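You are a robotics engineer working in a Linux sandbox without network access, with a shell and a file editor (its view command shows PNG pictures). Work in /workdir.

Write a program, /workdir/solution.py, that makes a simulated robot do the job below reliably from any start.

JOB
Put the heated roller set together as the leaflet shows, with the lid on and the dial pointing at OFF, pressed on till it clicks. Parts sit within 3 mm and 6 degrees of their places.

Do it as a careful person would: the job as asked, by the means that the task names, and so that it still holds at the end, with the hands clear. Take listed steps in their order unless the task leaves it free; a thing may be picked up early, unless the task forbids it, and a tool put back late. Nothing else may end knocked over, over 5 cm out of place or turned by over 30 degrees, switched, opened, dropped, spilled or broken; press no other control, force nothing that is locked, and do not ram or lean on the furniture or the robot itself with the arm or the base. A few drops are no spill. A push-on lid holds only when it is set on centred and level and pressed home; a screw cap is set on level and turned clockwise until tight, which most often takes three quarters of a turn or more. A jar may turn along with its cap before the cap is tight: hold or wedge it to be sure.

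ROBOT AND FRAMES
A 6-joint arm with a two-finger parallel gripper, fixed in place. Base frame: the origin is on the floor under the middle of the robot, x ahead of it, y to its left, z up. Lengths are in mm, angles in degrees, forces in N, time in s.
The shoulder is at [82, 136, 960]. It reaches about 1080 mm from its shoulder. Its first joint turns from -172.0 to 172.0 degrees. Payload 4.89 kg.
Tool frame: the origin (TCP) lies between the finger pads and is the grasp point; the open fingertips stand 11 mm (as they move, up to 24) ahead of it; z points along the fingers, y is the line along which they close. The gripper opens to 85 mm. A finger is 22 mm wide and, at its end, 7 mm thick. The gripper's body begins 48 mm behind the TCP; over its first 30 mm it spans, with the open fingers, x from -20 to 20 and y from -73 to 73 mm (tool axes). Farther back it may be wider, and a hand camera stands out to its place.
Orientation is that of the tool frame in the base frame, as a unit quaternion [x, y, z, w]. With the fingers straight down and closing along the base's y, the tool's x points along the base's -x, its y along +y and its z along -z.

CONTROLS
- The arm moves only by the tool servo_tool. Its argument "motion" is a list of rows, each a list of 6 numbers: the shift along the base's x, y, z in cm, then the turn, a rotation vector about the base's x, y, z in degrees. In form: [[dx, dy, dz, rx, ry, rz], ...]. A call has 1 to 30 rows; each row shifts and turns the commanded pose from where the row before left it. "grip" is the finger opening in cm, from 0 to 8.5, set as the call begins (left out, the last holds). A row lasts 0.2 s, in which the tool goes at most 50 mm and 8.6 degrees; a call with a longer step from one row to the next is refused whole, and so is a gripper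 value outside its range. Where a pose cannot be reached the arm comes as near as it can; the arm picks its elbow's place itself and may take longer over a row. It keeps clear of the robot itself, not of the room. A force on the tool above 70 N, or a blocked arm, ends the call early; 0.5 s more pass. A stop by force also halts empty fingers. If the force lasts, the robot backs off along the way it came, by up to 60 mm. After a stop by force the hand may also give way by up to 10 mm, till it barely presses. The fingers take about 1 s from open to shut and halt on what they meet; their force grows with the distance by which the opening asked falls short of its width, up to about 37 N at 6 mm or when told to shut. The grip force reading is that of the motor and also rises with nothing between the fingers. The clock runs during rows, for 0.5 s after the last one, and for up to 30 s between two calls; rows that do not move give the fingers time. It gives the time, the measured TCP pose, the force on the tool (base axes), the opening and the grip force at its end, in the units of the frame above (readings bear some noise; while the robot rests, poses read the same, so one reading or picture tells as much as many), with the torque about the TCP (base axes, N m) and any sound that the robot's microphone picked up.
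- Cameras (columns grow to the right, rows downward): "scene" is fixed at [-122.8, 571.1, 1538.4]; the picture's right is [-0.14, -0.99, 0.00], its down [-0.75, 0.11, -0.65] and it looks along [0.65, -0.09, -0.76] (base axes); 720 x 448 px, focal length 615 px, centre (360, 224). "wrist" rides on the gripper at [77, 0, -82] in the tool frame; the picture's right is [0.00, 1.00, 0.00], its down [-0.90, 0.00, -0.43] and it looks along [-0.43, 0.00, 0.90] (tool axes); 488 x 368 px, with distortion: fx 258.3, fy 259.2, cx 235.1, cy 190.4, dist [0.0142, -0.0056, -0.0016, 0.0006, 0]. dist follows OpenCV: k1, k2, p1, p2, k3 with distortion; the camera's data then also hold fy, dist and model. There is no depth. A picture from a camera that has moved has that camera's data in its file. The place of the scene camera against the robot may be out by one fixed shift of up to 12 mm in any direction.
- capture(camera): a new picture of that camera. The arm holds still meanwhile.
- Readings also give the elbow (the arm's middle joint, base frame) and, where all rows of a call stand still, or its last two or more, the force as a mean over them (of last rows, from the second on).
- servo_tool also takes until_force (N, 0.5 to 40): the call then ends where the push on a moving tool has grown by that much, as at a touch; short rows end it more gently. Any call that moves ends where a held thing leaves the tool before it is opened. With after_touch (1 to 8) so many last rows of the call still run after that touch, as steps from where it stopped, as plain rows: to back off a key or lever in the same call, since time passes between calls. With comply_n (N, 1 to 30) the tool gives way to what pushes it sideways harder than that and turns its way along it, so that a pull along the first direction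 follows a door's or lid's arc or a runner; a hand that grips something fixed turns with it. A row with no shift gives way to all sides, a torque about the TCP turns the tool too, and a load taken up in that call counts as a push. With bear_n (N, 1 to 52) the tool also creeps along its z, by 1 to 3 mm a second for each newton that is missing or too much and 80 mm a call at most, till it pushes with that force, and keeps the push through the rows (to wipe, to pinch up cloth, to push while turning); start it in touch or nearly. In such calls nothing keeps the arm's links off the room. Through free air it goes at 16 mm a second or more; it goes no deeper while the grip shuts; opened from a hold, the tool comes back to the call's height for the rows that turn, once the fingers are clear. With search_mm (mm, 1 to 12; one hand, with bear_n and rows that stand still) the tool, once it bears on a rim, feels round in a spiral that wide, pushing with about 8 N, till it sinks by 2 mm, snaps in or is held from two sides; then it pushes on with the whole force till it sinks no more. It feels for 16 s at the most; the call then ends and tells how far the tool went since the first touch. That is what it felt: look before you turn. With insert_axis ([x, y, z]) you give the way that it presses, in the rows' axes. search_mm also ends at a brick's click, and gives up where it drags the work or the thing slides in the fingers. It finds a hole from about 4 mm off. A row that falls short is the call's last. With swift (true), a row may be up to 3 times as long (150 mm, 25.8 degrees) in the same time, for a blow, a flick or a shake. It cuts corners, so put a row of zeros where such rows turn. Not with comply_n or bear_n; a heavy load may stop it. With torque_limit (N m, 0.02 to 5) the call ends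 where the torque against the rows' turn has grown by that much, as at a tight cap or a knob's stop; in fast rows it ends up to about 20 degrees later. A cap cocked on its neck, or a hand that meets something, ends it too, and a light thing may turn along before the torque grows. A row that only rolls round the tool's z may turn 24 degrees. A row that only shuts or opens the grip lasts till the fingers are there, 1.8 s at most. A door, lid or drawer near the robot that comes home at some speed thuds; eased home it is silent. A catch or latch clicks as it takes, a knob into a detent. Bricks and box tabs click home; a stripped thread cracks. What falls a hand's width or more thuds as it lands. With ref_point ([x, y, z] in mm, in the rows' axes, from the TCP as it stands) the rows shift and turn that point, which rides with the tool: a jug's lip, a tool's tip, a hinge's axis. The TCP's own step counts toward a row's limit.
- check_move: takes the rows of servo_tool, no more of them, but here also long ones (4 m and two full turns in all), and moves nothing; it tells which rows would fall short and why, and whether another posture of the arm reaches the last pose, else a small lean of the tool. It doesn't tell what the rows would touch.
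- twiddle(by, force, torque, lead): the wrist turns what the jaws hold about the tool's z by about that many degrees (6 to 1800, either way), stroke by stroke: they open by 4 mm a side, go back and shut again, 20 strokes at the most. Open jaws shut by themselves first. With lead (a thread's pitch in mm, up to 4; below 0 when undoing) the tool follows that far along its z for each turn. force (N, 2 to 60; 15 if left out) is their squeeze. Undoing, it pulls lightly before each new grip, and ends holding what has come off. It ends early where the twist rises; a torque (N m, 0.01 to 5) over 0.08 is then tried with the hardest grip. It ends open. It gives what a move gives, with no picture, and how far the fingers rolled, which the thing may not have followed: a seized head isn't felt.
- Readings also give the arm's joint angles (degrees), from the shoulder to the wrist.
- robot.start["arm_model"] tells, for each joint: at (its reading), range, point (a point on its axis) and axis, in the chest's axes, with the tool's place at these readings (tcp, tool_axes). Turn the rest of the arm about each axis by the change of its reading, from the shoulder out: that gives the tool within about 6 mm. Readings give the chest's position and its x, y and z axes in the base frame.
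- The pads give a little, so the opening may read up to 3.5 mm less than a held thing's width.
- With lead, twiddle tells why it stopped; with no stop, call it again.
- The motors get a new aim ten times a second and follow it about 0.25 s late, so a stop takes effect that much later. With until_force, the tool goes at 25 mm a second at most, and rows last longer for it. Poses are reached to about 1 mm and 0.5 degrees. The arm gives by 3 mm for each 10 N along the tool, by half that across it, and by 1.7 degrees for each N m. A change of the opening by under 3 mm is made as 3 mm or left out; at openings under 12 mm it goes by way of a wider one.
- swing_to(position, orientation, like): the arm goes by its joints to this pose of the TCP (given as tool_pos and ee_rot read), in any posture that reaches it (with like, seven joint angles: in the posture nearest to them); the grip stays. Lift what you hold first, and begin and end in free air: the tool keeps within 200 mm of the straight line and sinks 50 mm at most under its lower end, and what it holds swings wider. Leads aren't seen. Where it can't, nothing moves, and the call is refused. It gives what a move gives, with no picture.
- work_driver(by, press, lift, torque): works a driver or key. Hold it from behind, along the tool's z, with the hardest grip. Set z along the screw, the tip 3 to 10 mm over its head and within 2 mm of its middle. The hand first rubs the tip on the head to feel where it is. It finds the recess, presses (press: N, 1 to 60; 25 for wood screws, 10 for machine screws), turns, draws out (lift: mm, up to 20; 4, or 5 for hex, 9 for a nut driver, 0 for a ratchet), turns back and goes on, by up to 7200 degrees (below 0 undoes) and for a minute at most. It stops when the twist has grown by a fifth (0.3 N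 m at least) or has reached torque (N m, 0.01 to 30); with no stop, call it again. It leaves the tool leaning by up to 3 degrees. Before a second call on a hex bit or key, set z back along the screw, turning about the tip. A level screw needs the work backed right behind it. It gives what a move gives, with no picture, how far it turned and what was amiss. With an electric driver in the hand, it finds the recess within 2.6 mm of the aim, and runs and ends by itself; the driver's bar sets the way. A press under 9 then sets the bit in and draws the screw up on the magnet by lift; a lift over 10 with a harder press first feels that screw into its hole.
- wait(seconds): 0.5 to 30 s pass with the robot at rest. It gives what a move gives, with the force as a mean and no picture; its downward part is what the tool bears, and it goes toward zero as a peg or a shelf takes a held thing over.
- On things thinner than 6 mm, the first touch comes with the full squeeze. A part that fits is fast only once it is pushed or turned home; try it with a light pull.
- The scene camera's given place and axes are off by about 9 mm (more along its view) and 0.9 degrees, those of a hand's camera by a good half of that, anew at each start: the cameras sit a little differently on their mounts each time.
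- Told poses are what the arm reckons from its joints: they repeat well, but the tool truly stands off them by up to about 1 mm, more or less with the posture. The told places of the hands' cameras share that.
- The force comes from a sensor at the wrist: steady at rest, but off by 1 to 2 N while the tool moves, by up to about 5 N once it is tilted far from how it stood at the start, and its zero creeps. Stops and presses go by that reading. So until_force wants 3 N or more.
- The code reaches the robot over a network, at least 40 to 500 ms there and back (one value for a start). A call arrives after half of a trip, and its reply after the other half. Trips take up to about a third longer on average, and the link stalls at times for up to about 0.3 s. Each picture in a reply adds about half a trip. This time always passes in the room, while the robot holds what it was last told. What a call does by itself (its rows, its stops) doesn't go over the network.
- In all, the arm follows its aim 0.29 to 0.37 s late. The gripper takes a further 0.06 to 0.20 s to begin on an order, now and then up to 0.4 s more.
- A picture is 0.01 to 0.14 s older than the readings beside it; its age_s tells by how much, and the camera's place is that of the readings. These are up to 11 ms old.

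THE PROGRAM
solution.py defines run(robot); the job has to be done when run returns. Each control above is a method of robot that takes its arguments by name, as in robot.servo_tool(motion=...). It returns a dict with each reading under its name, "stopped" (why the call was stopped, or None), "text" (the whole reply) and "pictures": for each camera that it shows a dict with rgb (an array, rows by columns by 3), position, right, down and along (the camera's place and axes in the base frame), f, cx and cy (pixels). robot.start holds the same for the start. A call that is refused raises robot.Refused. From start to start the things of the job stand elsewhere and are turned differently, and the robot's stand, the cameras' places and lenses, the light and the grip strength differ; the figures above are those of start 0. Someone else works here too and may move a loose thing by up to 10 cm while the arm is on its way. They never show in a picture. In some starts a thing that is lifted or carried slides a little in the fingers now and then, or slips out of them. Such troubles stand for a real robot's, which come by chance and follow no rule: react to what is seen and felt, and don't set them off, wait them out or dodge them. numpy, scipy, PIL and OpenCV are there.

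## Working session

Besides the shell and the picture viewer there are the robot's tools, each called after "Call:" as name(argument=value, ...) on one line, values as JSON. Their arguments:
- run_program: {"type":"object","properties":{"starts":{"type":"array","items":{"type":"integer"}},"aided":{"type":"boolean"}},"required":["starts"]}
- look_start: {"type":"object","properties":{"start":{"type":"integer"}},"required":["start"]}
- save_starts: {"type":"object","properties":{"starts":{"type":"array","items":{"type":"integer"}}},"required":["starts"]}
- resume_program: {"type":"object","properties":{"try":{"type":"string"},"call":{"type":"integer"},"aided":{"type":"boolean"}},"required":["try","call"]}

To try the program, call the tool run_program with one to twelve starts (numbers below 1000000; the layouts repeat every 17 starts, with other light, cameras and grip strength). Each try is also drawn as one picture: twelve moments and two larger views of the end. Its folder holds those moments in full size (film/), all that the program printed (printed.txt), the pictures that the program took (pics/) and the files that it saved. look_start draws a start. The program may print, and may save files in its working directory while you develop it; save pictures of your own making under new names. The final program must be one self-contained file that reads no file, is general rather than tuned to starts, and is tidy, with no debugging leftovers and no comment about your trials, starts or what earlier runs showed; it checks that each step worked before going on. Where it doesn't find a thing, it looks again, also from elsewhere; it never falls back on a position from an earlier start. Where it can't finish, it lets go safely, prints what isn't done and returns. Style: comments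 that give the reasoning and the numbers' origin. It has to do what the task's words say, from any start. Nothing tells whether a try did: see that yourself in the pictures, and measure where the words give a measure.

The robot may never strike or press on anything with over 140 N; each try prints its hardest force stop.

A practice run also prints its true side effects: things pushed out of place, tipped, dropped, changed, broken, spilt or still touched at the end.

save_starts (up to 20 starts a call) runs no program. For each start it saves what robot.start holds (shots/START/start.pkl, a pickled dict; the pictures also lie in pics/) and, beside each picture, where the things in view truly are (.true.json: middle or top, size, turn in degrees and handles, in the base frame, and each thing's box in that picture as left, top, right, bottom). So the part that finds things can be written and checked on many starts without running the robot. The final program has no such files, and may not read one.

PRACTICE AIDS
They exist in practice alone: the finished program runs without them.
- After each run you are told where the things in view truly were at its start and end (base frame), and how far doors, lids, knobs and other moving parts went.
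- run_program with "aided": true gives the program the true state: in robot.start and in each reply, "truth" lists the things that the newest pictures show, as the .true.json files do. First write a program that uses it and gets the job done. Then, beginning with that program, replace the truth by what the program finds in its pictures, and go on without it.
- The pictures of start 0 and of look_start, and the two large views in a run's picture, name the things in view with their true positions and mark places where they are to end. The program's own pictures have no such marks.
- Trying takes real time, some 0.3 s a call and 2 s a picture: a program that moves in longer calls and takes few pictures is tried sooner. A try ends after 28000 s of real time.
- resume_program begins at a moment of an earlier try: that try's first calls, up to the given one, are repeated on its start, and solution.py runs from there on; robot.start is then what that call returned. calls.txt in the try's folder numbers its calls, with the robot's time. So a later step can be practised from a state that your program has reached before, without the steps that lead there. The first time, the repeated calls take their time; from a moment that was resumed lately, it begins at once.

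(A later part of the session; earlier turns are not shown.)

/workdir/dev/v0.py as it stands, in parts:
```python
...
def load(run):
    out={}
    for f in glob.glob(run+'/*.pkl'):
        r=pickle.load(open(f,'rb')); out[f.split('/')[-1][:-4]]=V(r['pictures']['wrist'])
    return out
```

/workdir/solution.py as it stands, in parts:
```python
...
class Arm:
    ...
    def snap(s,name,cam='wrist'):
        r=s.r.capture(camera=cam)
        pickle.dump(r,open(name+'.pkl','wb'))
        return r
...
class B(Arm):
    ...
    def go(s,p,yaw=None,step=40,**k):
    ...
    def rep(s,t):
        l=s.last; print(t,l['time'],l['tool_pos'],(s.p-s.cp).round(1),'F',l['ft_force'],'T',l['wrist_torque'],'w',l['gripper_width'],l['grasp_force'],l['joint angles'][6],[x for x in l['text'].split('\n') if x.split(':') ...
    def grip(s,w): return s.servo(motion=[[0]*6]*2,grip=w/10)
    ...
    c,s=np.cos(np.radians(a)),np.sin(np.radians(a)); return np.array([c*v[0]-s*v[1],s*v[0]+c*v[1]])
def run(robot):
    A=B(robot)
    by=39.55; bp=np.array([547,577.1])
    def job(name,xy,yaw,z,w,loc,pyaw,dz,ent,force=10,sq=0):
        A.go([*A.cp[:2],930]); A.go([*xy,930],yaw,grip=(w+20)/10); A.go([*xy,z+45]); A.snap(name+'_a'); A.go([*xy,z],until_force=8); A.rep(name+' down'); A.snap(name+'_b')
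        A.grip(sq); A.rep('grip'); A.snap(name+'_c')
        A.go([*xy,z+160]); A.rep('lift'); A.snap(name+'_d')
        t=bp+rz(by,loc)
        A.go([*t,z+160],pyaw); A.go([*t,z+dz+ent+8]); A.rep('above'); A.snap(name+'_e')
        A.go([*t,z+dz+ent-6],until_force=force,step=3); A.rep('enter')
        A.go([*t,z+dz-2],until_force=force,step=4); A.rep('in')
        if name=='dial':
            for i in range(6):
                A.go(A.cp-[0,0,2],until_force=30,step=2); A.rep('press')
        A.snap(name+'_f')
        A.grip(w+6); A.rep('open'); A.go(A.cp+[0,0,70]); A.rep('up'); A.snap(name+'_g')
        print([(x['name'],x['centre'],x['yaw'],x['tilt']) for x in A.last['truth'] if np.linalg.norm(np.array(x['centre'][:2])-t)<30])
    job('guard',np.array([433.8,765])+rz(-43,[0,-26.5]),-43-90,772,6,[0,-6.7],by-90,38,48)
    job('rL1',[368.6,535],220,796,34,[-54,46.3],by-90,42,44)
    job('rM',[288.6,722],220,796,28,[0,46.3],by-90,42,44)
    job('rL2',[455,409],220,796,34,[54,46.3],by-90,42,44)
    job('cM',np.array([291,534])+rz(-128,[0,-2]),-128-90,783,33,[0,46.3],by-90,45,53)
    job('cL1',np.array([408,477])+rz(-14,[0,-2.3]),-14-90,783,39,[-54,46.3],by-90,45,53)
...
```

```bash
cd /workdir; R=$(ls -d runs/* | tail -1); cat $R/printed.txt | cut -c1-260
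```

```text
guard down 10.4 [415.3, 745.9, 772.1] [-0.4  0.3  0.1] F [-0.3, 0.2, 1.2] T [-0.02, -0.05, -0.01] w 26.4 0.0 8.2 []
grip 12.2 [415.3, 745.8, 772.1] [-0.4  0.2  0.1] F [-0.3, -0.1, 1.5] T [0.02, -0.06, -0.01] w 5.9 35.7 8.2 ['mean force: [-0.14, 0.08, 1.4]']
lift 14.1 [415.6, 746.2, 932.0] [-0.1  0.6  0. ] F [-0.6, 0.3, -1.6] T [-0.05, -0.09, 0.0] w 5.9 36.2 8.2 []
above 18.6 [551.0, 572.1, 865.9] [-0.3  0.2 -0.1] F [0.0, 0.3, 0.1] T [-0.06, -0.01, 0.02] w 5.9 35.5 -90.2 []
enter 20.6 [550.0, 572.1, 851.6] [-1.3  0.2 -0.4] F [-1.5, 3.0, -0.4] T [0.01, -0.02, 0.12] w 5.9 36.1 -90.4 []
in 23.7 [550.9, 571.3, 812.1] [-0.4 -0.6  4.1] F [-1.6, -1.9, 7.6] T [0.3, 0.39, 0.1] w 5.9 35.6 -90.7 []
open 25.5 [551.0, 571.2, 812.0] [-0.3 -0.7  4. ] F [-0.1, 0.5, 0.5] T [-0.06, -0.02, 0.01] w 12.1 0.1 -90.7 ['mean force: [-0.12, 0.63, 0.59]']
up 26.8 [550.9, 571.5, 878.3] [-0.4 -0.4  0.3] F [-0.3, 0.8, -0.3] T [-0.13, -0.06, -0.03] w 12.1 0.0 -90.3 []
[('heated roller base', [547.0, 577.0, 783.0], 40.0, 0), ('grey heat guard', [534.0, 592.0, 792.0], 40.0, 0)]
rL1 down 35.8 [368.5, 534.9, 796.4] [-0.1 -0.1  0.4] F [-0.7, -0.1, 1.1] T [0.04, -0.1, 0.03] w 53.9 0.0 7.5 []
grip 37.6 [368.5, 534.9, 796.6] [-0.1 -0.1  0.6] F [-0.5, 0.0, 1.2] T [0.01, -0.07, 0.02] w 33.5 36.6 7.5 ['mean force: [-0.4, 0.06, 1.19]']
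lift 39.4 [368.3, 534.5, 956.3] [-0.3 -0.5  0.3] F [-0.4, 0.3, 0.0] T [-0.03, -0.05, -0.01] w 33.5 36.8 7.5 []
above 44.1 [474.8, 577.7, 889.6] [-1.1 -0.7 -0.4] F [-0.2, 0.0, 0.2] T [0.0, -0.02, 0.01] w 33.5 36.9 -85.8 []
enter 46.1 [475.3, 578.2, 876.7] [-0.6 -0.2  0.7] F [0.1, 0.4, 0.0] T [0.02, -0.08, 0.0] w 33.5 36.7 -85.8 []
in 49.0 [475.3, 578.2, 840.4] [-0.6 -0.2  4.4] F [-1.5, -1.6, 8.9] T [-0.04, -0.04, 0.01] w 33.5 36.7 -85.9 []
open 50.8 [475.3, 578.3, 840.4] [-0.6 -0.1  4.4] F [-0.7, 0.5, 0.7] T [-0.07, -0.09, 0.0] w 40.3 0.0 -85.8 ['mean force: [-0.46, 0.59, 0.91]']
up 52.1 [475.4, 578.3, 906.7] [-0.5 -0.1  0.7] F [-0.1, 0.7, 0.5] T [-0.09, 0.0, 0.0] w 40.3 0.0 -85.8 []
[('large heated roller', [476.0, 578.0, 812.0], 50.0, 0)]
rM down 60.9 [288.1, 722.1, 795.8] [-0.5  0.1 -0.2] F [-1.1, 0.4, 0.1] T [-0.05, -0.16, 0.01] w 48.4 0.1 22.2 []
grip 62.7 [288.1, 722.2, 795.9] [-0.5  0.2 -0.1] F [-1.0, 0.1, -0.1] T [0.0, -0.14, 0.01] w 27.6 36.8 22.2 ['mean force: [-0.91, 0.46, 0.14]']
lift 64.5 [288.1, 722.1, 956.3] [-0.5  0.1  0.3] F [-0.6, 0.3, -0.3] T [-0.04, -0.1, 0.0] w 27.6 36.9 22.2 []
above 69.2 [516.8, 613.2, 889.9] [-0.7  0.4 -0.1] F [-0.9, 0.6, -0.5] T [-0.08, -0.12, 0.01] w 27.6 36.6 -86.3 []
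enter 71.2 [517.3, 613.0, 875.8] [-0.2  0.2 -0.2] F [-0.3, 0.1, 0.1] T [-0.01, -0.05, 0.02] w 27.6 36.8 -86.4 []
in 74.1 [517.4, 612.4, 840.1] [-0.1 -0.4  4.1] F [-1.3, -1.7, 8.8] T [0.06, 0.04, 0.02] w 27.6 36.9 -86.5 []
open 75.9 [517.3, 612.4, 840.1] [-0.2 -0.4  4.1] F [-0.2, 0.2, 0.4] T [0.01, -0.03, 0.0] w 34.4 0.1 -86.4 ['mean force: [-0.3, 0.2, 0.42]']
up 77.2 [516.7, 612.6, 905.7] [-0.8 -0.2 -0.3] F [0.0, 0.3, -0.1] T [-0.02, 0.01, 0.0] w 34.4 0.0 -86.3 []
[('grey heat guard', [534.0, 592.0, 792.0], 40.0, 0), ('medium heated roller', [518.0, 612.0, 812.0], 141.0, 0)]
rL2 down 86.0 [454.7, 408.9, 796.2] [-0.3 -0.1  0.2] F [-0.5, 0.2, 1.0] T [-0.03, -0.06, 0.03] w 54.2 0.0 -7.6 []
grip 88.0 [454.7, 408.8, 796.2] [-0.3 -0.2  0.2] F [-0.5, 0.7, 0.6] T [-0.09, -0.06, 0.03] w 0.0 20.1 -7.6 ['mean force: [-0.5, 0.46, 0.75]']
lift 89.8 [454.3, 408.6, 955.7] [-0.7 -0.4 -0.3] F [-0.7, 0.6, -0.5] T [-0.07, -0.07, 0.01] w 0.0 20.1 -7.6 []
above 94.5 [559.1, 646.2, 889.7] [-0.1 -1.  -0.3] F [-0.3, 0.2, 0.4] T [-0.03, -0.04, 0.02] w 0.0 20.4 -86.5 []
enter 96.5 [558.9, 646.2, 876.2] [-0.3 -1.   0.2] F [0.6, 0.1, 0.5] T [0.01, 0.1, 0.03] w 0.0 20.1 -86.4 []
STOP stopped in row 10: the force on the tool changed by as much as was asked; the commanded pose now lies on the row's line, as far along as the tool got
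in 99.0 [558.9, 646.3, 849.7] [0. 0. 0.] F [-1.3, 0.5, 1.2] T [-0.01, -0.22, 0.02] w 0.0 22.0 -86.4 ["stopped in row 10: the force on the tool changed by as much as was asked; the commanded pose now lies on the row's line, as far along as the tool got"]
open 100.8 [558.9, 646.2, 849.7] [ 0.  -0.1  0. ] F [-1.0, 0.0, 0.9] T [-0.01, -0.14, 0.02] w 40.0 0.1 -86.5 ['mean force: [-1.15, 0.0, 0.89]']
up 102.1 [559.1, 646.2, 919.9] [ 0.2 -0.1  0.2] F [-1.0, -0.3, -0.3] T [0.04, -0.14, 0.02] w 40.0 0.0 -86.4 []
[]
cM down 112.7 [290.2, 535.1, 782.4] [ 0.8 -0.1 -0.6] F [-0.4, 0.0, 0.7] T [-0.01, -0.03, 0.01] w 52.7 0.0 91.6 []
grip 114.3 [290.2, 535.1, 782.5] [ 0.8 -0.1 -0.5] F [-0.2, 0.1, 0.8] T [-0.01, -0.01, 0.02] w 33.2 37.2 91.6 ['mean force: [-0.32, 0.22, 0.79]']
lift 116.1 [290.1, 535.1, 943.2] [ 0.7 -0.1  0.2] F [-0.7, 0.3, -0.1] T [-0.05, -0.1, 0.0] w 33.2 36.9 91.6 []
above 122.6 [519.3, 612.2, 888.8] [ 1.8 -0.6 -0.2] F [0.1, 0.3, 0.2] T [-0.03, 0.01, 0.03] w 33.2 37.2 -86.4 []
STOP stopped in row 6: the force on the tool changed by as much as was asked; the commanded pose now lies on the row's line, as far along as the tool got
enter 124.5 [519.2, 612.4, 882.4] [0. 0. 0.] F [-0.1, -0.1, 1.3] T [0.0, 0.0, 0.02] w 33.2 36.3 -86.4 ["stopped in row 6: the force on the tool changed by as much as was asked; the commanded pose now lies on the row's line, as far along as the tool got"]
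STOP stopped in row 3: the force on the tool changed by as much as was asked; the commanded pose now lies on the row's line, as far along as the tool got
in 125.7 [519.3, 612.6, 882.4] [0. 0. 0.] F [0.1, -0.2, 1.5] T [0.02, 0.02, 0.01] w 33.2 36.6 -86.4 ["stopped in row 3: the force on the tool changed by as much as was asked; the commanded pose now lies on the row's line, as far along as the tool got"]
open 127.1 [519.2, 612.6, 882.4] [-0.1  0.   0. ] F [-0.4, 0.4, 0.5] T [-0.05, -0.04, 0.01] w 39.7 0.0 -86.4 ['mean force: [-0.22, -0.04, 0.66]']
up 128.4 [519.5, 612.7, 952.1] [ 0.2  0.1 -0.3] F [-0.3, 0.6, -0.7] T [-0.09, -0.06, 0.0] w 39.7 0.3 -86.4 []
[('grey heat guard', [534.0, 592.0, 792.0], 40.0, 0), ('medium heated roller', [518.0, 612.0, 812.0], 141.0, 0), ('medium roller clamp', [517.0, 614.0, 806.0], 36.0, 0)]
cL1 down 136.3 [408.1, 475.1, 783.3] [0.7 0.3 0.3] F [0.1, -0.3, 0.7] T [0.06, 0.02, 0.0] w 59.5 0.1 -35.2 []
grip 138.1 [408.1, 475.0, 783.4] [0.7 0.2 0.4] F [-0.2, -0.1, 0.4] T [0.02, 0.0, 0.01] w 39.1 36.2 -35.2 ['mean force: [-0.05, -0.18, 0.32]']
lift 139.9 [407.7, 474.6, 943.1] [ 0.3 -0.2  0.1] F [0.2, 0.0, -0.7] T [0.0, 0.03, 0.0] w 39.1 36.0 -35.2 []
above 143.6 [476.1, 578.4, 889.0] [ 0.2 -0.   0. ] F [-0.4, 0.2, 0.0] T [-0.03, -0.06, 0.01] w 39.1 36.3 -86.1 []
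enter 145.6 [476.2, 578.9, 874.9] [ 0.3  0.5 -0.1] F [0.0, 0.9, -0.1] T [-0.13, 0.0, 0.0] w 39.1 35.7 -86.1 []
STOP stopped in row 14: the force on the tool changed by as much as was asked; the commanded pose now lies on the row's line, as far along as the tool got
in 149.1 [476.0, 578.8, 831.0] [0. 0. 0.] F [-0.3, 0.6, 1.4] T [-0.09, -0.07, 0.02] w 39.1 36.3 -86.1 ["stopped in row 14: the force on the tool changed by as much as was asked; the commanded pose now lies on the row's line, as far along as the tool got"]
open 150.5 [476.0, 578.7, 831.0] [ 0.  -0.1  0. ] F [-0.7, 0.2, 0.2] T [-0.03, -0.11, 0.02] w 45.3 0.1 -86.1 ['mean force: [-0.51, 0.42, 0.4]']
up 151.8 [475.9, 578.6, 901.1] [-0.1 -0.2  0.1] F [0.0, 0.3, -1.0] T [-0.02, 0.01, 0.01] w 45.3 0.0 -86.1 []
[('large roller clamp', [475.0, 580.0, 806.0], 40.0, 0), ('large heated roller', [476.0, 578.0, 812.0], 50.0, 0)]
cL2 down 161.2 [408.8, 361.3, 783.4] [ 0.6 -0.3  0.4] F [0.1, -0.5, 0.2] T [0.08, 0.03, 0.02] w 59.2 0.1 15.8 []
grip 163.7 [408.8, 361.3, 783.5] [ 0.6 -0.3  0.5] F [0.2, -0.6, 0.4] T [0.09, 0.05, 0.02] w 39.1 35.5 15.8 ['mean force: [0.0, -0.61, 0.24]']
lift 165.5 [408.6, 361.5, 943.0] [ 0.4 -0.1  0. ] F [-0.1, -0.1, -1.0] T [0.01, -0.01, -0.01] w 39.1 35.6 15.8 []
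above 169.6 [560.2, 646.5, 888.9] [ 1.  -0.7 -0.1] F [-0.7, 0.3, -0.4] T [-0.04, -0.1, 0.02] w 39.1 35.8 93.4 []
enter 171.6 [559.8, 646.5, 874.9] [ 0.6 -0.7 -0.1] F [-0.4, -0.4, 0.7] T [0.06, -0.04, 0.01] w 39.1 36.0 93.5 []
in 175.1 [560.1, 646.8, 827.6] [ 0.9 -0.4  1.6] F [-0.5, -0.1, 4.1] T [-0.07, 0.03, 0.02] w 39.1 35.8 93.5 []
open 176.5 [560.1, 646.8, 825.6] [ 0.9 -0.4 -0.4] F [0.0, -0.4, 0.7] T [0.06, 0.0, 0.04] w 45.3 0.0 93.5 ['mean force: [-0.09, -0.36, 1.38]']
up 177.8 [560.1, 646.9, 895.6] [ 0.9 -0.3 -0.4] F [0.0, -0.1, 0.3] T [0.02, -0.01, 0.01] w 45.3 0.1 93.5 []
[('large roller clamp', [558.0, 649.0, 802.0], 40.0, 0)]
rS1 down 186.6 [501.4, 342.0, 795.5] [ 0.8  0.  -0.5] F [-0.5, 0.1, 0.2] T [-0.01, -0.07, 0.03] w 42.5 0.2 -16.0 []
grip 188.4 [501.4, 342.0, 795.6] [ 0.8  0.  -0.4] F [-0.2, 0.1, 0.0] T [-0.02, -0.05, 0.03] w 22.9 37.3 -16.0 ['mean force: [-0.33, 0.09, -0.02]']
lift 190.2 [500.4, 341.7, 955.6] [-0.2 -0.3 -0.4] F [-0.5, 0.0, -0.8] T [0.0, -0.08, 0.0] w 22.9 37.0 -16.0 []
above 195.1 [517.9, 543.7, 889.3] [ 0.6 -0.2 -0.7] F [-0.5, -0.4, 1.0] T [0.06, -0.07, 0.01] w 22.9 37.0 -90.3 []
enter 197.2 [517.4, 544.2, 875.9] [ 0.1  0.3 -0.1] F [-0.8, 0.3, -0.1] T [0.12, 0.12, 0.02] w 22.9 36.9 -90.3 []
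STOP stopped in row 11: the force on the tool changed by as much as was asked; the commanded pose now lies on the row's line, as far along as the tool got
in 200.1 [517.2, 544.2, 839.5] [0. 0. 0.] F [-0.2, 0.7, 1.6] T [0.01, 0.05, 0.02] w 22.9 37.3 -90.3 ["stopped in row 11: the force on the tool changed by as much as was asked; the commanded pose now lies on the row's line, as far along as the tool got"]
open 201.5 [517.3, 544.2, 839.6] [0.1 0.  0.1] F [0.6, 0.5, 1.3] T [-0.06, 0.09, 0.02] w 28.8 0.1 -90.3 ['mean force: [0.35, 0.32, 1.3]']
up 202.8 [517.2, 544.3, 909.0] [ 0.   0.1 -0.5] F [0.5, -0.4, -0.6] T [0.05, 0.07, 0.0] w 28.8 0.0 -90.3 []
[('small heated roller', [518.0, 544.0, 812.0], 72.0, 0)]
rS2 down 211.6 [260.3, 646.0, 795.8] [-0.7  0.  -0.2] F [0.0, 0.1, 0.8] T [0.0, 0.01, 0.02] w 42.8 0.0 21.7 []
grip 213.4 [260.2, 646.0, 795.9] [-0.8  0.  -0.1] F [-0.1, -0.1, 0.9] T [0.04, -0.01, 0.02] w 22.9 37.0 21.7 ['mean force: [-0.04, -0.1, 0.78]']
lift 215.2 [260.3, 646.1, 956.1] [-0.7  0.1  0.1] F [-0.3, -0.2, -0.2] T [0.04, -0.04, -0.01] w 22.9 37.1 21.7 []
above 219.9 [584.2, 600.7, 889.6] [-1.   0.7 -0.4] F [0.1, 0.2, 0.4] T [-0.02, 0.01, 0.02] w 22.9 37.3 -89.8 []
enter 221.9 [584.9, 600.7, 875.9] [-0.3  0.7 -0.1] F [0.3, 0.2, 0.2] T [-0.02, 0.03, 0.02] w 22.9 37.0 -89.9 []
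in 224.8 [585.0, 600.6, 839.9] [-0.2  0.6  3.9] F [-1.3, -2.3, 8.5] T [0.09, 0.1, 0.03] w 22.9 36.7 -89.9 []
open 226.8 [585.1, 600.7, 840.0] [-0.1  0.7  4. ] F [0.2, -0.8, 0.2] T [0.12, 0.05, 0.02] w 28.8 0.1 -89.9 ['mean force: [0.14, -0.59, 0.51]']
up 228.2 [584.0, 600.7, 905.9] [-1.2  0.7 -0.1] F [-0.3, 0.8, -0.9] T [-0.11, -0.03, 0.01] w 28.8 0.1 -89.8 []
[('small heated roller', [585.0, 601.0, 812.0], 11.0, 0)]
cS1 down 238.3 [405.8, 663.3, 782.9] [-0.6 -0.2 -0.1] F [0.2, 0.0, 0.5] T [0.0, 0.02, 0.01] w 48.7 0.1 68.2 []
grip 240.1 [405.8, 663.3, 782.9] [-0.6 -0.2 -0.1] F [0.3, 0.0, 0.8] T [0.0, 0.03, 0.0] w 28.5 36.7 68.2 ['mean force: [0.2, 0.01, 0.6]']
lift 241.9 [405.8, 663.2, 942.6] [-0.6 -0.3 -0.4] F [0.1, -0.1, -0.1] T [0.02, 0.02, 0.0] w 28.5 36.6 68.2 []
above 248.1 [516.5, 543.5, 888.5] [-0.8 -0.4 -0.5] F [-0.1, 0.2, 0.5] T [-0.02, -0.02, 0.02] w 28.5 36.8 -90.1 []
enter 250.1 [516.3, 543.3, 874.8] [-1.  -0.6 -0.2] F [0.1, -0.1, 0.7] T [0.02, 0.02, 0.01] w 28.5 36.9 -90.1 []
STOP stopped in row 14: the force on the tool changed by as much as was asked; the commanded pose now lies on the row's line, as far along as the tool got
in 253.7 [516.7, 543.4, 830.6] [0. 0. 0.] F [-0.7, 0.8, 0.8] T [-0.07, -0.11, 0.02] w 28.5 36.8 -90.1 ["stopped in row 14: the force on the tool changed by as much as was asked; the commanded pose now lies on the row's line, as far along as the tool got"]
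open 255.1 [516.7, 543.4, 830.6] [0. 0. 0.] F [-1.0, 0.7, 0.0] T [-0.09, -0.11, 0.01] w 34.7 0.1 -90.1 ['mean force: [-0.83, 0.44, 0.13]']
up 256.4 [516.8, 543.3, 901.0] [ 0.1 -0.1  0.4] F [0.6, 0.3, -0.7] T [-0.05, 0.08, 0.0] w 34.7 0.0 -90.1 []
[('small heated roller', [517.0, 544.0, 812.0], 72.0, 0), ('small roller clamp', [516.0, 545.0, 806.0], 39.0, 0)]
cS2 down 264.2 [282.8, 469.9, 782.8] [-0.2  0.3 -0.2] F [0.3, 0.0, 1.4] T [-0.01, 0.06, 0.02] w 48.7 0.0 -75.8 []
grip 266.0 [282.8, 469.9, 782.9] [-0.2  0.3 -0.1] F [0.2, 0.1, 0.8] T [-0.03, 0.04, 0.02] w 28.8 37.2 -75.8 ['mean force: [0.3, 0.13, 1.06]']
lift 267.8 [282.8, 469.9, 943.0] [-0.2  0.3  0. ] F [-0.2, -0.9, -0.3] T [0.12, -0.02, 0.0] w 28.8 37.1 -75.8 []
above 271.9 [585.5, 600.6, 888.6] [ 0.3  0.6 -0.4] F [-0.3, 0.0, 0.1] T [0.01, -0.05, 0.01] w 28.5 36.9 -89.8 []
enter 274.0 [585.4, 600.8, 874.6] [ 0.2  0.8 -0.4] F [0.0, 0.3, 0.1] T [-0.05, 0.0, 0.03] w 28.5 37.3 -89.8 []
in 277.5 [585.5, 600.6, 829.8] [0.3 0.6 3.8] F [-2.2, -0.5, 7.8] T [-0.09, 0.03, 0.05] w 28.5 36.4 -89.9 []
open 279.3 [585.5, 600.7, 829.8] [0.3 0.7 3.8] F [-0.7, 1.0, 0.1] T [-0.14, -0.1, 0.04] w 34.7 0.1 -89.8 ['mean force: [-0.54, 0.79, 0.04]']
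up 280.6 [585.3, 600.5, 895.5] [ 0.1  0.5 -0.5] F [-0.1, -0.1, 0.4] T [0.02, 0.01, 0.02] w 34.7 0.2 -89.8 []
[('small heated roller', [586.0, 600.0, 812.0], 11.0, 0), ('small roller clamp', [585.0, 601.0, 806.0], 39.0, 0)]
dial down 288.6 [635.2, 285.7, 767.4] [ 0.2  0.7 -0.6] F [-0.1, -0.2, -0.2] T [0.03, 0.0, 0.02] w 45.6 0.1 -75.1 []
grip 290.4 [635.2, 285.7, 767.5] [ 0.2  0.7 -0.5] F [-0.1, -0.2, 0.1] T [0.03, 0.0, 0.02] w 25.7 37.2 -75.1 ['mean force: [-0.09, -0.12, -0.07]']
lift 292.2 [635.1, 285.9, 928.0] [0.1 0.9 0. ] F [-0.2, 0.0, -0.7] T [0.0, -0.02, 0.0] w 25.7 36.4 -75.1 []
above 300.3 [601.6, 546.1, 822.4] [-0.7  1.9 -0.6] F [-0.3, -0.2, 0.7] T [0.04, -0.05, -0.02] w 25.7 36.7 167.0 []
STOP stopped in row 6: the force on the tool changed by as much as was asked; the commanded pose now lies on the row's line, as far along as the tool got
enter 302.2 [601.5, 546.0, 816.5] [0. 0. 0.] F [-0.1, 0.3, 1.0] T [-0.01, -0.02, 0.01] w 25.7 36.4 167.0 ["stopped in row 6: the force on the tool changed by as much as was asked; the commanded pose now lies on the row's line, as far along as the tool got"]
STOP stopped in row 3: the force on the tool changed by as much as was asked; the commanded pose now lies on the row's line, as far along as the tool got
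in 303.4 [601.8, 545.9, 816.5] [0. 0. 0.] F [0.2, 0.1, 1.4] T [-0.03, 0.0, 0.01] w 25.7 37.1 167.0 ["stopped in row 3: the force on the tool changed by as much as was asked; the commanded pose now lies on the row's line, as far along as the tool got"]
press 304.6 [601.7, 546.0, 816.5] [-0.1  0.1  2. ] F [-0.9, -0.7, 5.0] T [-0.01, 0.0, 0.01] w 25.7 37.0 167.0 []
press 305.6 [601.7, 546.0, 816.5] [-0.1  0.1  4. ] F [-1.8, -1.5, 8.9] T [-0.01, 0.02, 0.01] w 25.7 37.5 167.0 []
press 306.8 [601.7, 546.0, 816.5] [-0.1  0.1  6. ] F [-2.8, -2.2, 13.0] T [-0.02, 0.03, 0.0] w 25.7 36.5 167.0 []
press 307.8 [601.7, 546.0, 816.5] [-0.1  0.1  8. ] F [-3.5, -2.5, 17.1] T [-0.1, 0.07, 0.0] w 25.7 36.9 167.1 []
press 308.9 [601.7, 546.0, 816.5] [-0.1  0.1 10. ] F [-4.6, -3.1, 20.9] T [-0.12, 0.08, -0.01] w 25.7 36.3 167.1 []
press 310.0 [602.2, 546.4, 816.0] [ 0.4  0.5 11.5] F [-3.8, -2.2, 23.1] T [-0.1, 0.09, -0.01] w 25.7 37.2 167.1 []
open 312.2 [602.2, 546.5, 816.0] [ 0.4  0.6 11.5] F [-0.2, 0.2, 0.9] T [-0.01, -0.02, 0.0] w 31.6 0.0 167.1 ['mean force: [-0.06, 0.11, 0.97]']
up 313.6 [601.6, 546.3, 874.6] [-0.2  0.4  0.1] F [0.2, -0.1, -1.2] T [0.03, 0.02, 0.0] w 31.6 0.1 167.1 []
[('purple heat dial', [602.0, 544.0, 788.0], 41.0, 0)]
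lid down 322.0 [711.6, 455.0, 839.0] [-0.4  0.   0. ] F [0.2, 0.1, 0.3] T [-0.02, 0.03, 0.02] w 31.6 0.0 79.8 []
grip 323.8 [711.6, 455.0, 839.2] [-0.4  0.   0.2] F [0.1, -0.2, 0.4] T [0.12, 0.11, 0.04] w 13.9 36.9 79.7 ['mean force: [0.15, 0.24, 0.36]']
lift 325.6 [711.1, 455.1, 998.8] [-0.9  0.1 -0.2] F [0.0, 0.3, -1.5] T [-0.04, 0.02, 0.0] w 13.9 36.6 79.8 []
above 330.3 [534.3, 591.6, 944.6] [-0.1 -0.8 -0.4] F [0.3, 0.1, -1.5] T [-0.02, 0.08, 0.01] w 13.9 36.8 2.2 []
enter 332.3 [534.6, 591.5, 931.0] [ 0.2 -0.9  0. ] F [0.7, 0.3, -1.8] T [-0.03, 0.13, 0.03] w 13.9 36.9 2.2 []
in 336.0 [534.6, 591.8, 877.1] [ 0.2 -0.6  2.1] F [0.7, 0.9, 2.2] T [-0.04, -0.05, -0.03] w 13.9 37.0 2.2 []
open 338.2 [534.5, 591.6, 877.2] [ 0.1 -0.8  2.2] F [-0.3, 0.9, 0.1] T [-0.14, -0.04, 0.0] w 18.3 0.1 2.2 ['mean force: [-0.42, 0.58, 0.16]']
up 339.5 [534.5, 591.8, 945.2] [ 0.1 -0.6  0.2] F [-0.6, 0.5, -0.5] T [-0.08, -0.07, 0.01] w 18.3 0.0 2.2 []
[('heated roller base', [547.0, 577.0, 783.0], 40.0, 0), ('grey heat guard', [534.0, 592.0, 792.0], 40.0, 0), ('medium heated roller', [518.0, 612.0, 812.0], 141.0, 0), ('medium roller clamp', [517.0, 614.0, 806.0], 36.0, 0), ('clear roller lid', [535.0, 592.0
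```

```bash
cd /workdir; cat > dev/pk.py <<'E'
import sys,cv2,numpy as np,pickle
out,cols,sc,run=sys.argv[1],int(sys.argv[2]),float(sys.argv[3]),sys.argv[4]
ims=[]
for f in sys.argv[5:]:
    im=pickle.load(open(f'{run}/{f}.pkl','rb'))['pictures']['wrist']['rgb'][:,:,::-1]
    im=cv2.resize(im,None,fx=sc,fy=sc,interpolation=cv2.INTER_CUBIC if sc>1 else cv2.INTER_AREA)
    cv2.putText(im,f,(3,14),0,.5,(0,0,255),1); ims.append(im)
while len(ims)%cols: ims.append(ims[0]*0)
cv2.imwrite(out,np.vstack([np.hstack(ims[i:i+cols]) for i in range(0,len(ims),cols)]))
E
python3 dev/pk.py /tmp/m.png 3 1 runs/006_start0 guard_{a,d,e} rM_{a,d,e} cL1_{a,d,e} cS2_{e,f,g};python3 dev/pk.py /tmp/m2.png 3 1 runs/006_start0 dial_{b,d,e,f,g} lid_{a,d,e} end
```

```text
(no output)
```

View /tmp/m.png

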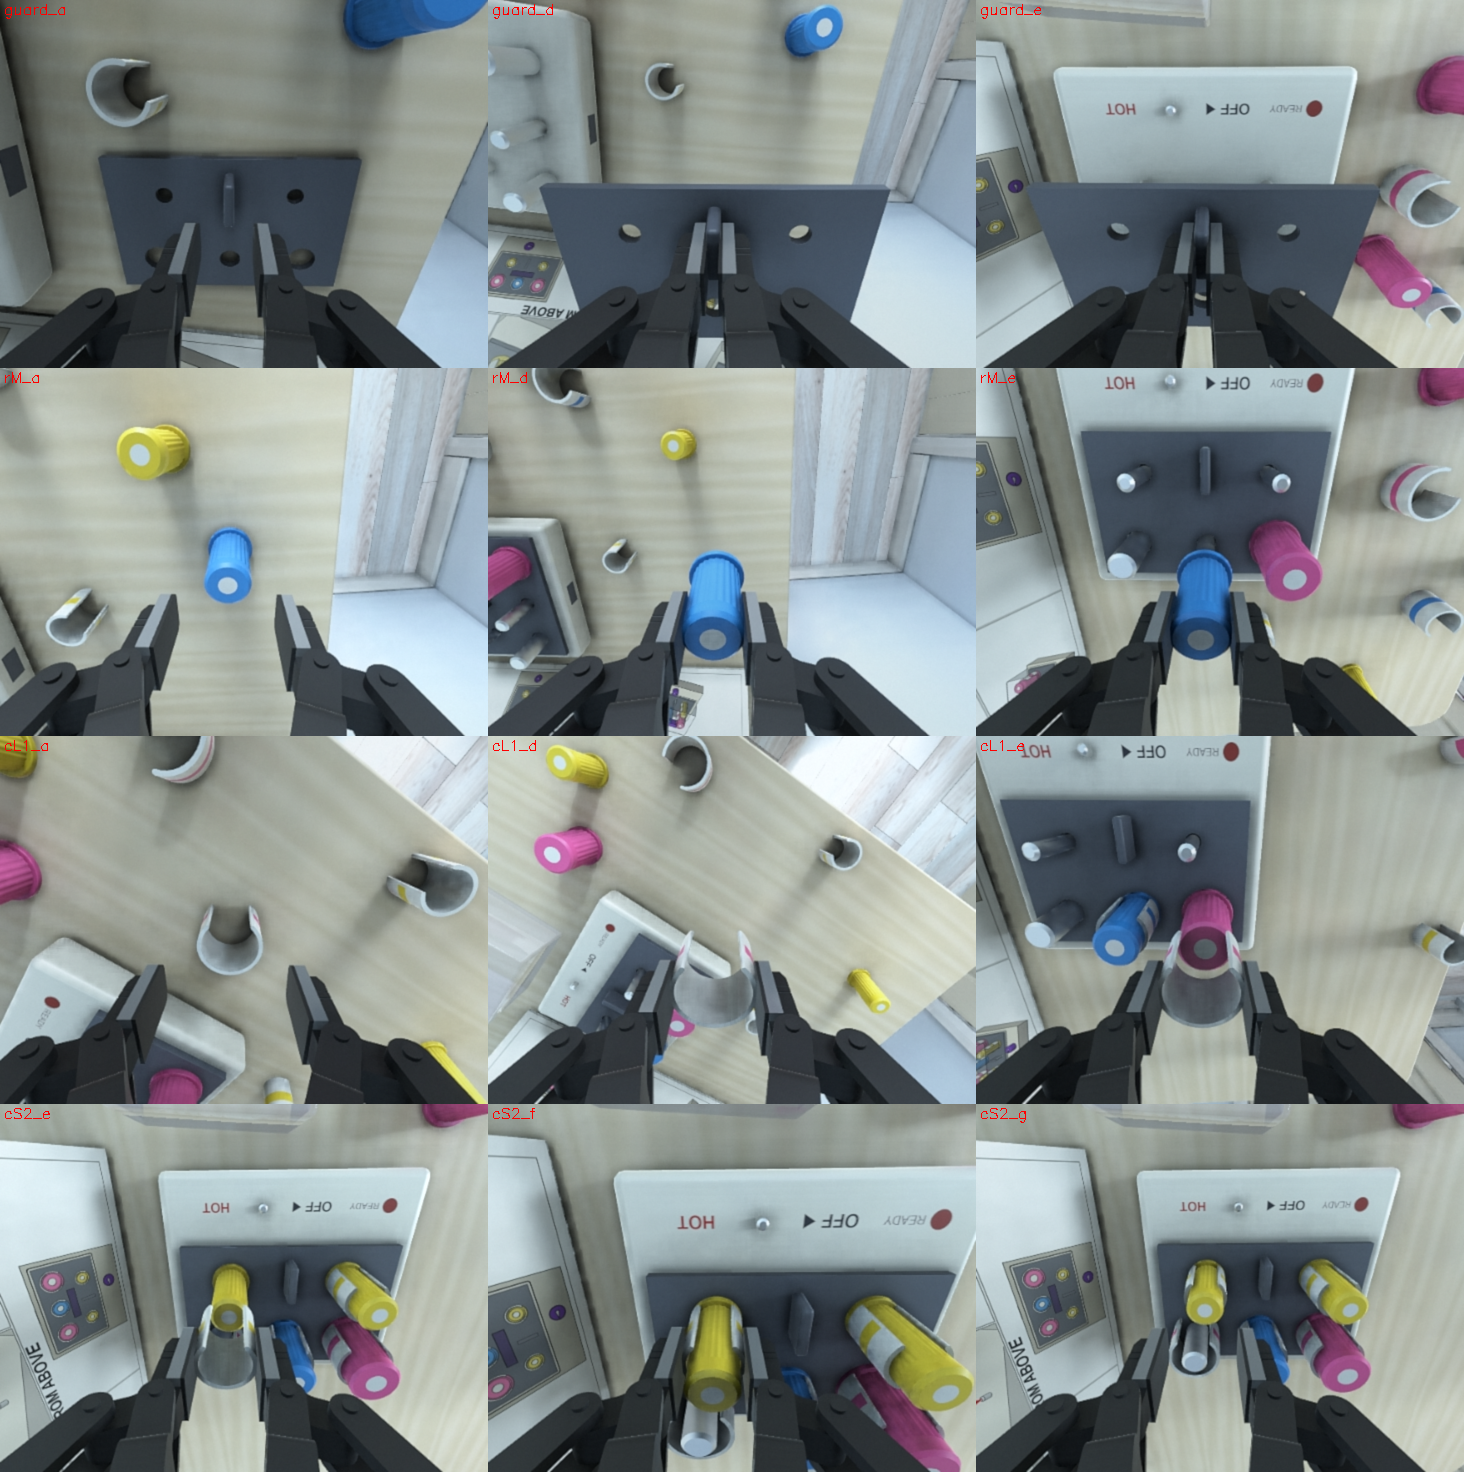

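View /tmp/m2.png

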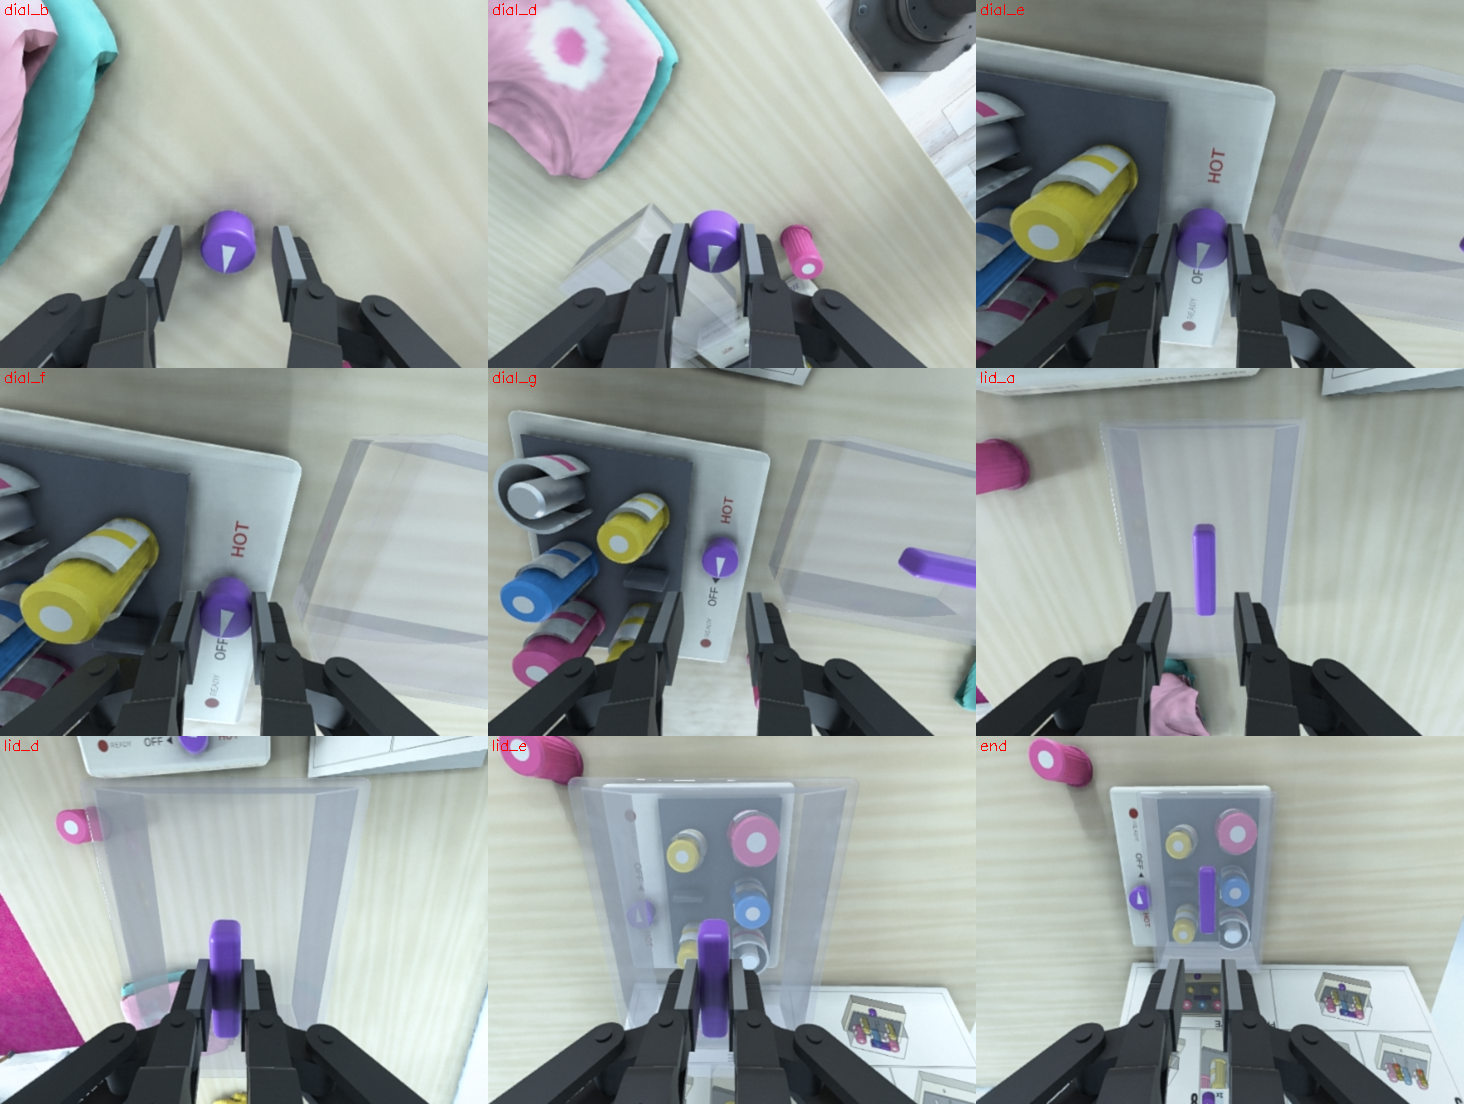

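View /workdir/runs/006_start0/film.png

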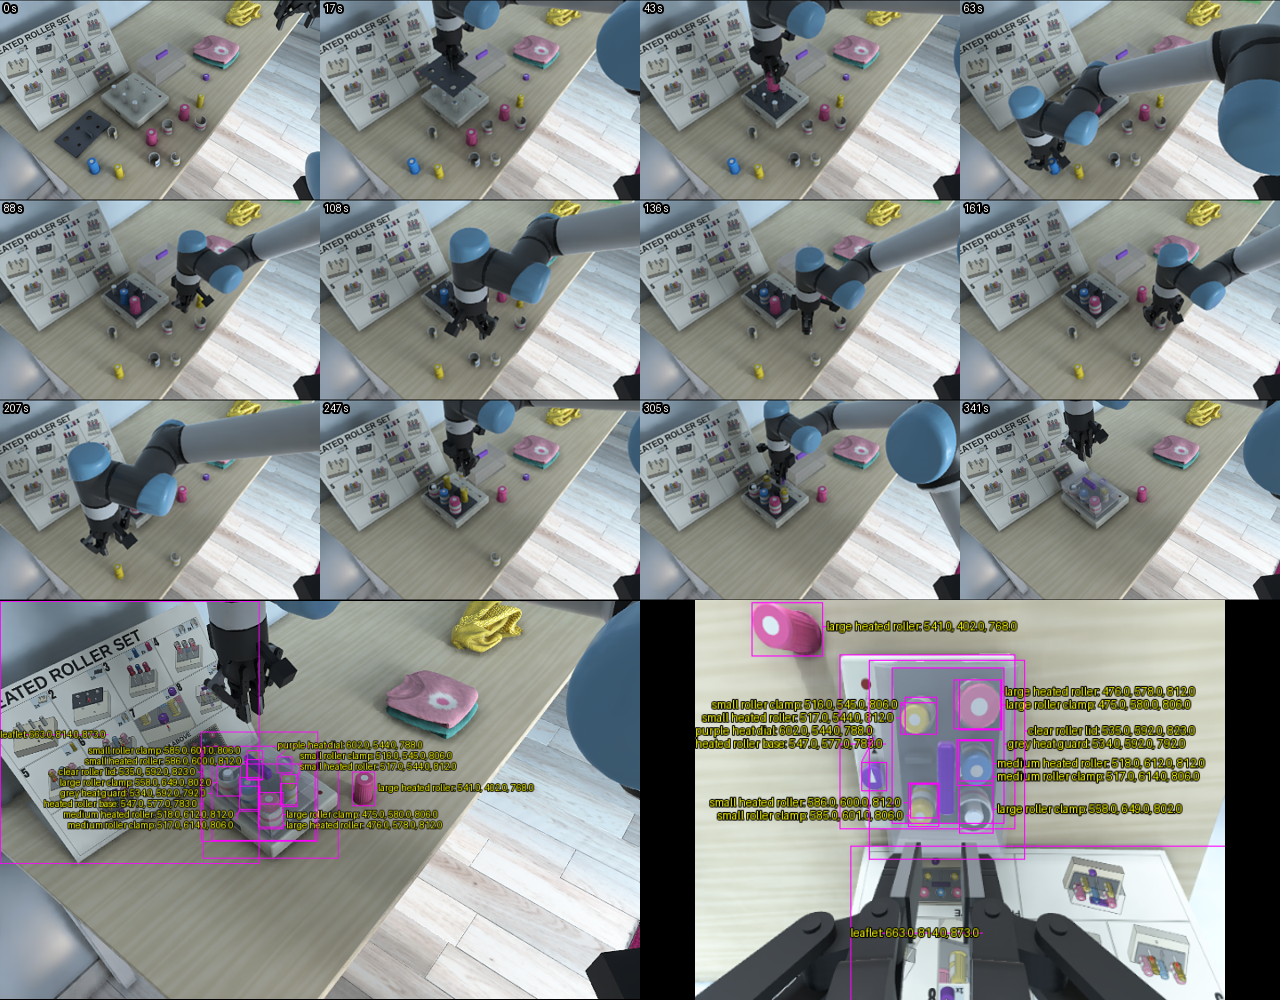

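```bash
cd /workdir; grep -n -E " (29[0-9]|30[0-3])\." runs/006_start0/calls.txt; cp solution.py dev/mech0.py; python3 - <<'E'
s=open('dev/mech0.py').read()
s=s[:s.index('def run(robot)')]+'''
def run(robot):
    A=B(robot); A.rep('start')
    def tr(): print([(x['name'],x['centre'],x['yaw'],x['tilt'],x['foot_top_z']) for x in A.last['truth'] if 'dial' in x['name']])
    A.go([602.3,544.2,822]);A.rep('al')
    A.go([602.3,544.2,800],until_force=6,step=3);A.rep('in'); A.snap('a'); tr()
    for i in range(12):
        A.go(A.cp-[0,0,1.5],step=2); A.rep('press'); 
    A.snap('b');tr()
    A.go(A.cp+[0,0,18],step=4); A.rep('back');
    for i in range(3):
        A.go(A.cp+[0,0,1],step=4); A.rep('pull');
    A.go(A.cp-[0,0,3],step=4);
    A.grip(33); A.go(A.cp+[0,0,40]); A.snap('c'); tr()
'''
open('solution.py','w').write(s)
E
```

```text
216:216 290.4 s servo_tool
217:217 290.5 s capture
218:218 292.2 s servo_tool
219:219 292.3 s capture
220:220 298.8 s servo_tool
221:221 300.3 s servo_tool
222:222 300.4 s capture
223:223 302.2 s servo_tool
224:224 303.4 s servo_tool
```

Call:
resume_program(try="runs/006_start0", call=221, aided=true)

```text
start 0: the program ran to its end; ended at 326 s after 24 calls; force stops 0; side effects: none; picture: runs/007_start0/film.png
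truly, at the start (base frame, mm): heated roller base middle [547.0, 577.0, 783.0], turned 40.0 degrees; grey heat guard middle [434.0, 765.0, 754.0], turned -43.0 degrees; large heated roller middle [455.0, 409.0, 768.0], turned -180.0 degrees; large roller clamp middle [408.0, 477.0, 758.0], turned -14.0 degrees; medium heated roller middle [289.0, 722.0, 768.0], turned 50.0 degrees; medium roller clamp middle [291.0, 534.0, 758.0], turned -128.0 degrees; large heated roller middle [369.0, 535.0, 768.0], turned -39.0 degrees; large roller clamp middle [406.0, 361.0, 758.0], turned 105.0 degrees; small heated roller middle [501.0, 342.0, 768.0], turned -18.0 degrees; small roller clamp middle [408.0, 663.0, 758.0], turned -106.0 degrees; small heated roller middle [261.0, 646.0, 768.0], turned -78.0 degrees; small roller clamp middle [282.0, 471.0, 758.0], turned 36.0 degrees; clear roller lid middle [712.0, 455.0, 785.0], turned 126.0 degrees; purple heat dial middle [635.0, 285.0, 748.0], turned -99.0 degrees; folded pink t-shirt middle [785.0, 213.0, 770.0], turned -44.0 degrees; folded teal t-shirt middle [776.0, 209.0, 750.0], turned -46.0 degrees
truly, at the end (base frame, mm): heated roller base middle [547.0, 577.0, 783.0], turned 40.0 degrees; grey heat guard middle [534.0, 592.0, 792.0], turned 40.0 degrees; large heated roller middle [541.0, 402.0, 768.0], turned -179.0 degrees; large roller clamp middle [475.0, 580.0, 806.0], turned 40.0 degrees; medium heated roller middle [518.0, 612.0, 812.0], turned 141.0 degrees; medium roller clamp middle [517.0, 614.0, 806.0], turned 36.0 degrees; large heated roller middle [476.0, 578.0, 812.0], turned 50.0 degrees; large roller clamp middle [558.0, 649.0, 802.0], turned 40.0 degrees; small heated roller middle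 [517.0, 544.0, 812.0], turned 72.0 degrees; small roller clamp middle [516.0, 545.0, 806.0], turned 39.0 degrees; small heated roller middle [586.0, 600.0, 812.0], turned 11.0 degrees; small roller clamp middle [585.0, 601.0, 806.0], turned 39.0 degrees; clear roller lid middle [712.0, 455.0, 785.0], turned 126.0 degrees; purple heat dial middle [602.0, 544.0, 788.0], turned 35.0 degrees; leaflet middle [663.0, 814.0, 873.0], turned -51.0 degrees; folded pink t-shirt middle [785.0, 213.0, 770.0], turned -44.0 degrees
3.7, 822.1] [ 0.  -0.5  0.1] F [-0.1, 0.2, 0.4] T [-0.03, 0.0, 0.0] w 25.7 36.8 166.8 []
STOP stopped in row 5: the force on the tool changed by as much as was asked; the commanded pose now lies on the row's line, as far along as the tool got
in 303.2 [602.1, 543.6, 816.3] [0. 0. 0.] F [-0.5, 0.0, 0.3] T [-0.04, 0.0, 0.01] w 25.7 37.0 166.9 ["stopped in row 5: the force on the tool changed by as much as was asked; the commanded pose now lies on the row's line, as far along as the tool got"]
[('purple heat dial', [603.0, 544.0, 795.0], 35.0, 0, [786.0, 804.0])]
press 304.4 [602.1, 543.6, 816.3] [0.  0.  1.5] F [-0.2, -0.4, 2.8] T [0.01, 0.04, 0.01] w 25.7 37.2 166.9 []
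press 305.5 [602.1, 543.7, 816.3] [0.  0.1 3. ] F [-1.7, -3.3, 7.1] T [-0.09, 0.11, 0.01] w 25.7 36.9 166.9 []
press 306.6 [602.1, 543.6, 816.3] [0.  0.  4.5] F [-1.8, -1.3, 8.7] T [-0.03, 0.03, 0.0] w 25.7 37.1 166.9 []
press 307.7 [602.1, 543.7, 816.3] [0.  0.1 6. ] F [-2.8, -4.2, 13.0] T [-0.13, 0.19, 0.01] w 25.7 36.8 166.9 []
press 308.9 [602.0, 543.6, 816.2] [-0.1  0.   7.4] F [-2.8, -2.2, 14.7] T [-0.08, 0.12, 0.01] w 25.7 36.7 166.8 []
press 310.0 [602.5, 544.1, 815.8] [0.4 0.5 8.5] F [-2.9, -3.4, 17.5] T [-0.16, 0.15, 0.01] w 25.7 36.9 166.9 []
press 311.1 [602.6, 544.5, 815.0] [0.5 0.9 9.2] F [-2.7, -1.4, 18.9] T [-0.11, 0.15, 0.02] w 25.7 37.0 166.9 []
press 312.2 [602.4, 544.4, 809.2] [0.3 0.8 4.9] F [-1.8, -2.2, 12.0] T [-0.04, -0.09, 0.04] w 25.7 36.5 166.9 []
press 313.3 [602.4, 544.4, 809.2] [0.3 0.8 6.4] F [-4.0, -3.2, 15.1] T [0.02, -0.01, 0.04] w 25.7 36.8 166.9 []
press 314.4 [602.4, 544.4, 809.2] [0.3 0.8 7.9] F [-4.5, -3.1, 17.5] T [-0.05, 0.0, 0.04] w 25.7 36.7 166.9 []
press 315.5 [602.4, 544.4, 809.2] [0.3 0.8 9.4] F [-5.7, -3.9, 21.3] T [-0.04, 0.0, 0.04] w 25.7 36.6 166.8 []
press 316.6 [602.4, 544.4, 809.1] [ 0.3  0.8 10.8] F [-6.0, -4.1, 23.2] T [-0.08, 0.02, 0.04] w 25.7 37.0 166.8 []
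[('purple heat dial', [603.0, 545.0, 790.0], 35.0, 12, [778.0, 801.0])]
back 318.6 [602.3, 544.6, 816.1] [ 0.2  1.  -0.2] F [0.4, 0.2, -0.5] T [-0.02, 0.07, 0.01] w 25.7 37.3 166.9 []
pull 319.7 [602.3, 544.4, 817.0] [ 0.2  0.8 -0.3] F [0.2, 0.2, -0.3] T [-0.02, 0.03, -0.01] w 25.7 36.5 166.9 []
pull 320.8 [602.3, 544.5, 818.1] [ 0.2  0.9 -0.2] F [0.7, -0.1, -0.3] T [0.02, 0.11, 0.0] w 25.7 36.8 166.9 []
pull 321.9 [602.4, 544.2, 819.0] [ 0.3  0.6 -0.3] F [0.5, 0.0, -0.5] T [0.02, 0.07, 0.0] w 25.7 37.0 166.9 []
[('purple heat dial', [602.0, 544.0, 788.0], 35.0, 0, [780.0, 797.0])]
```

```bash
cd /workdir; tail -3 runs/007_start0/calls.txt; python3 - <<'E'
s=open('dev/mech0.py').read()
s=s[:s.index('def run(robot)')]+'''
def run(robot):
    A=B(robot)
    def tr(): print([(x['name'],x['centre'],x['yaw'],x['tilt'],x['foot_top_z']) for x in A.last['truth'] if 'dial' in x['name']])
    A.grip(0)
    A.go([602.1,544.2,830]);A.rep('al')
    A.go([602.1,544.2,810],until_force=5,step=3);A.rep('in'); tr()
    for i in range(8):
        A.go(A.cp-[0,0,2.5],step=2); A.rep('press'); tr()
    A.go(A.cp+[0,0,50]); A.snap('c'); tr()
'''
open('solution.py','w').write(s)
E
```

```text
243 324.3 s servo_tool
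244 325.4 s servo_tool
245 325.5 s capture
```

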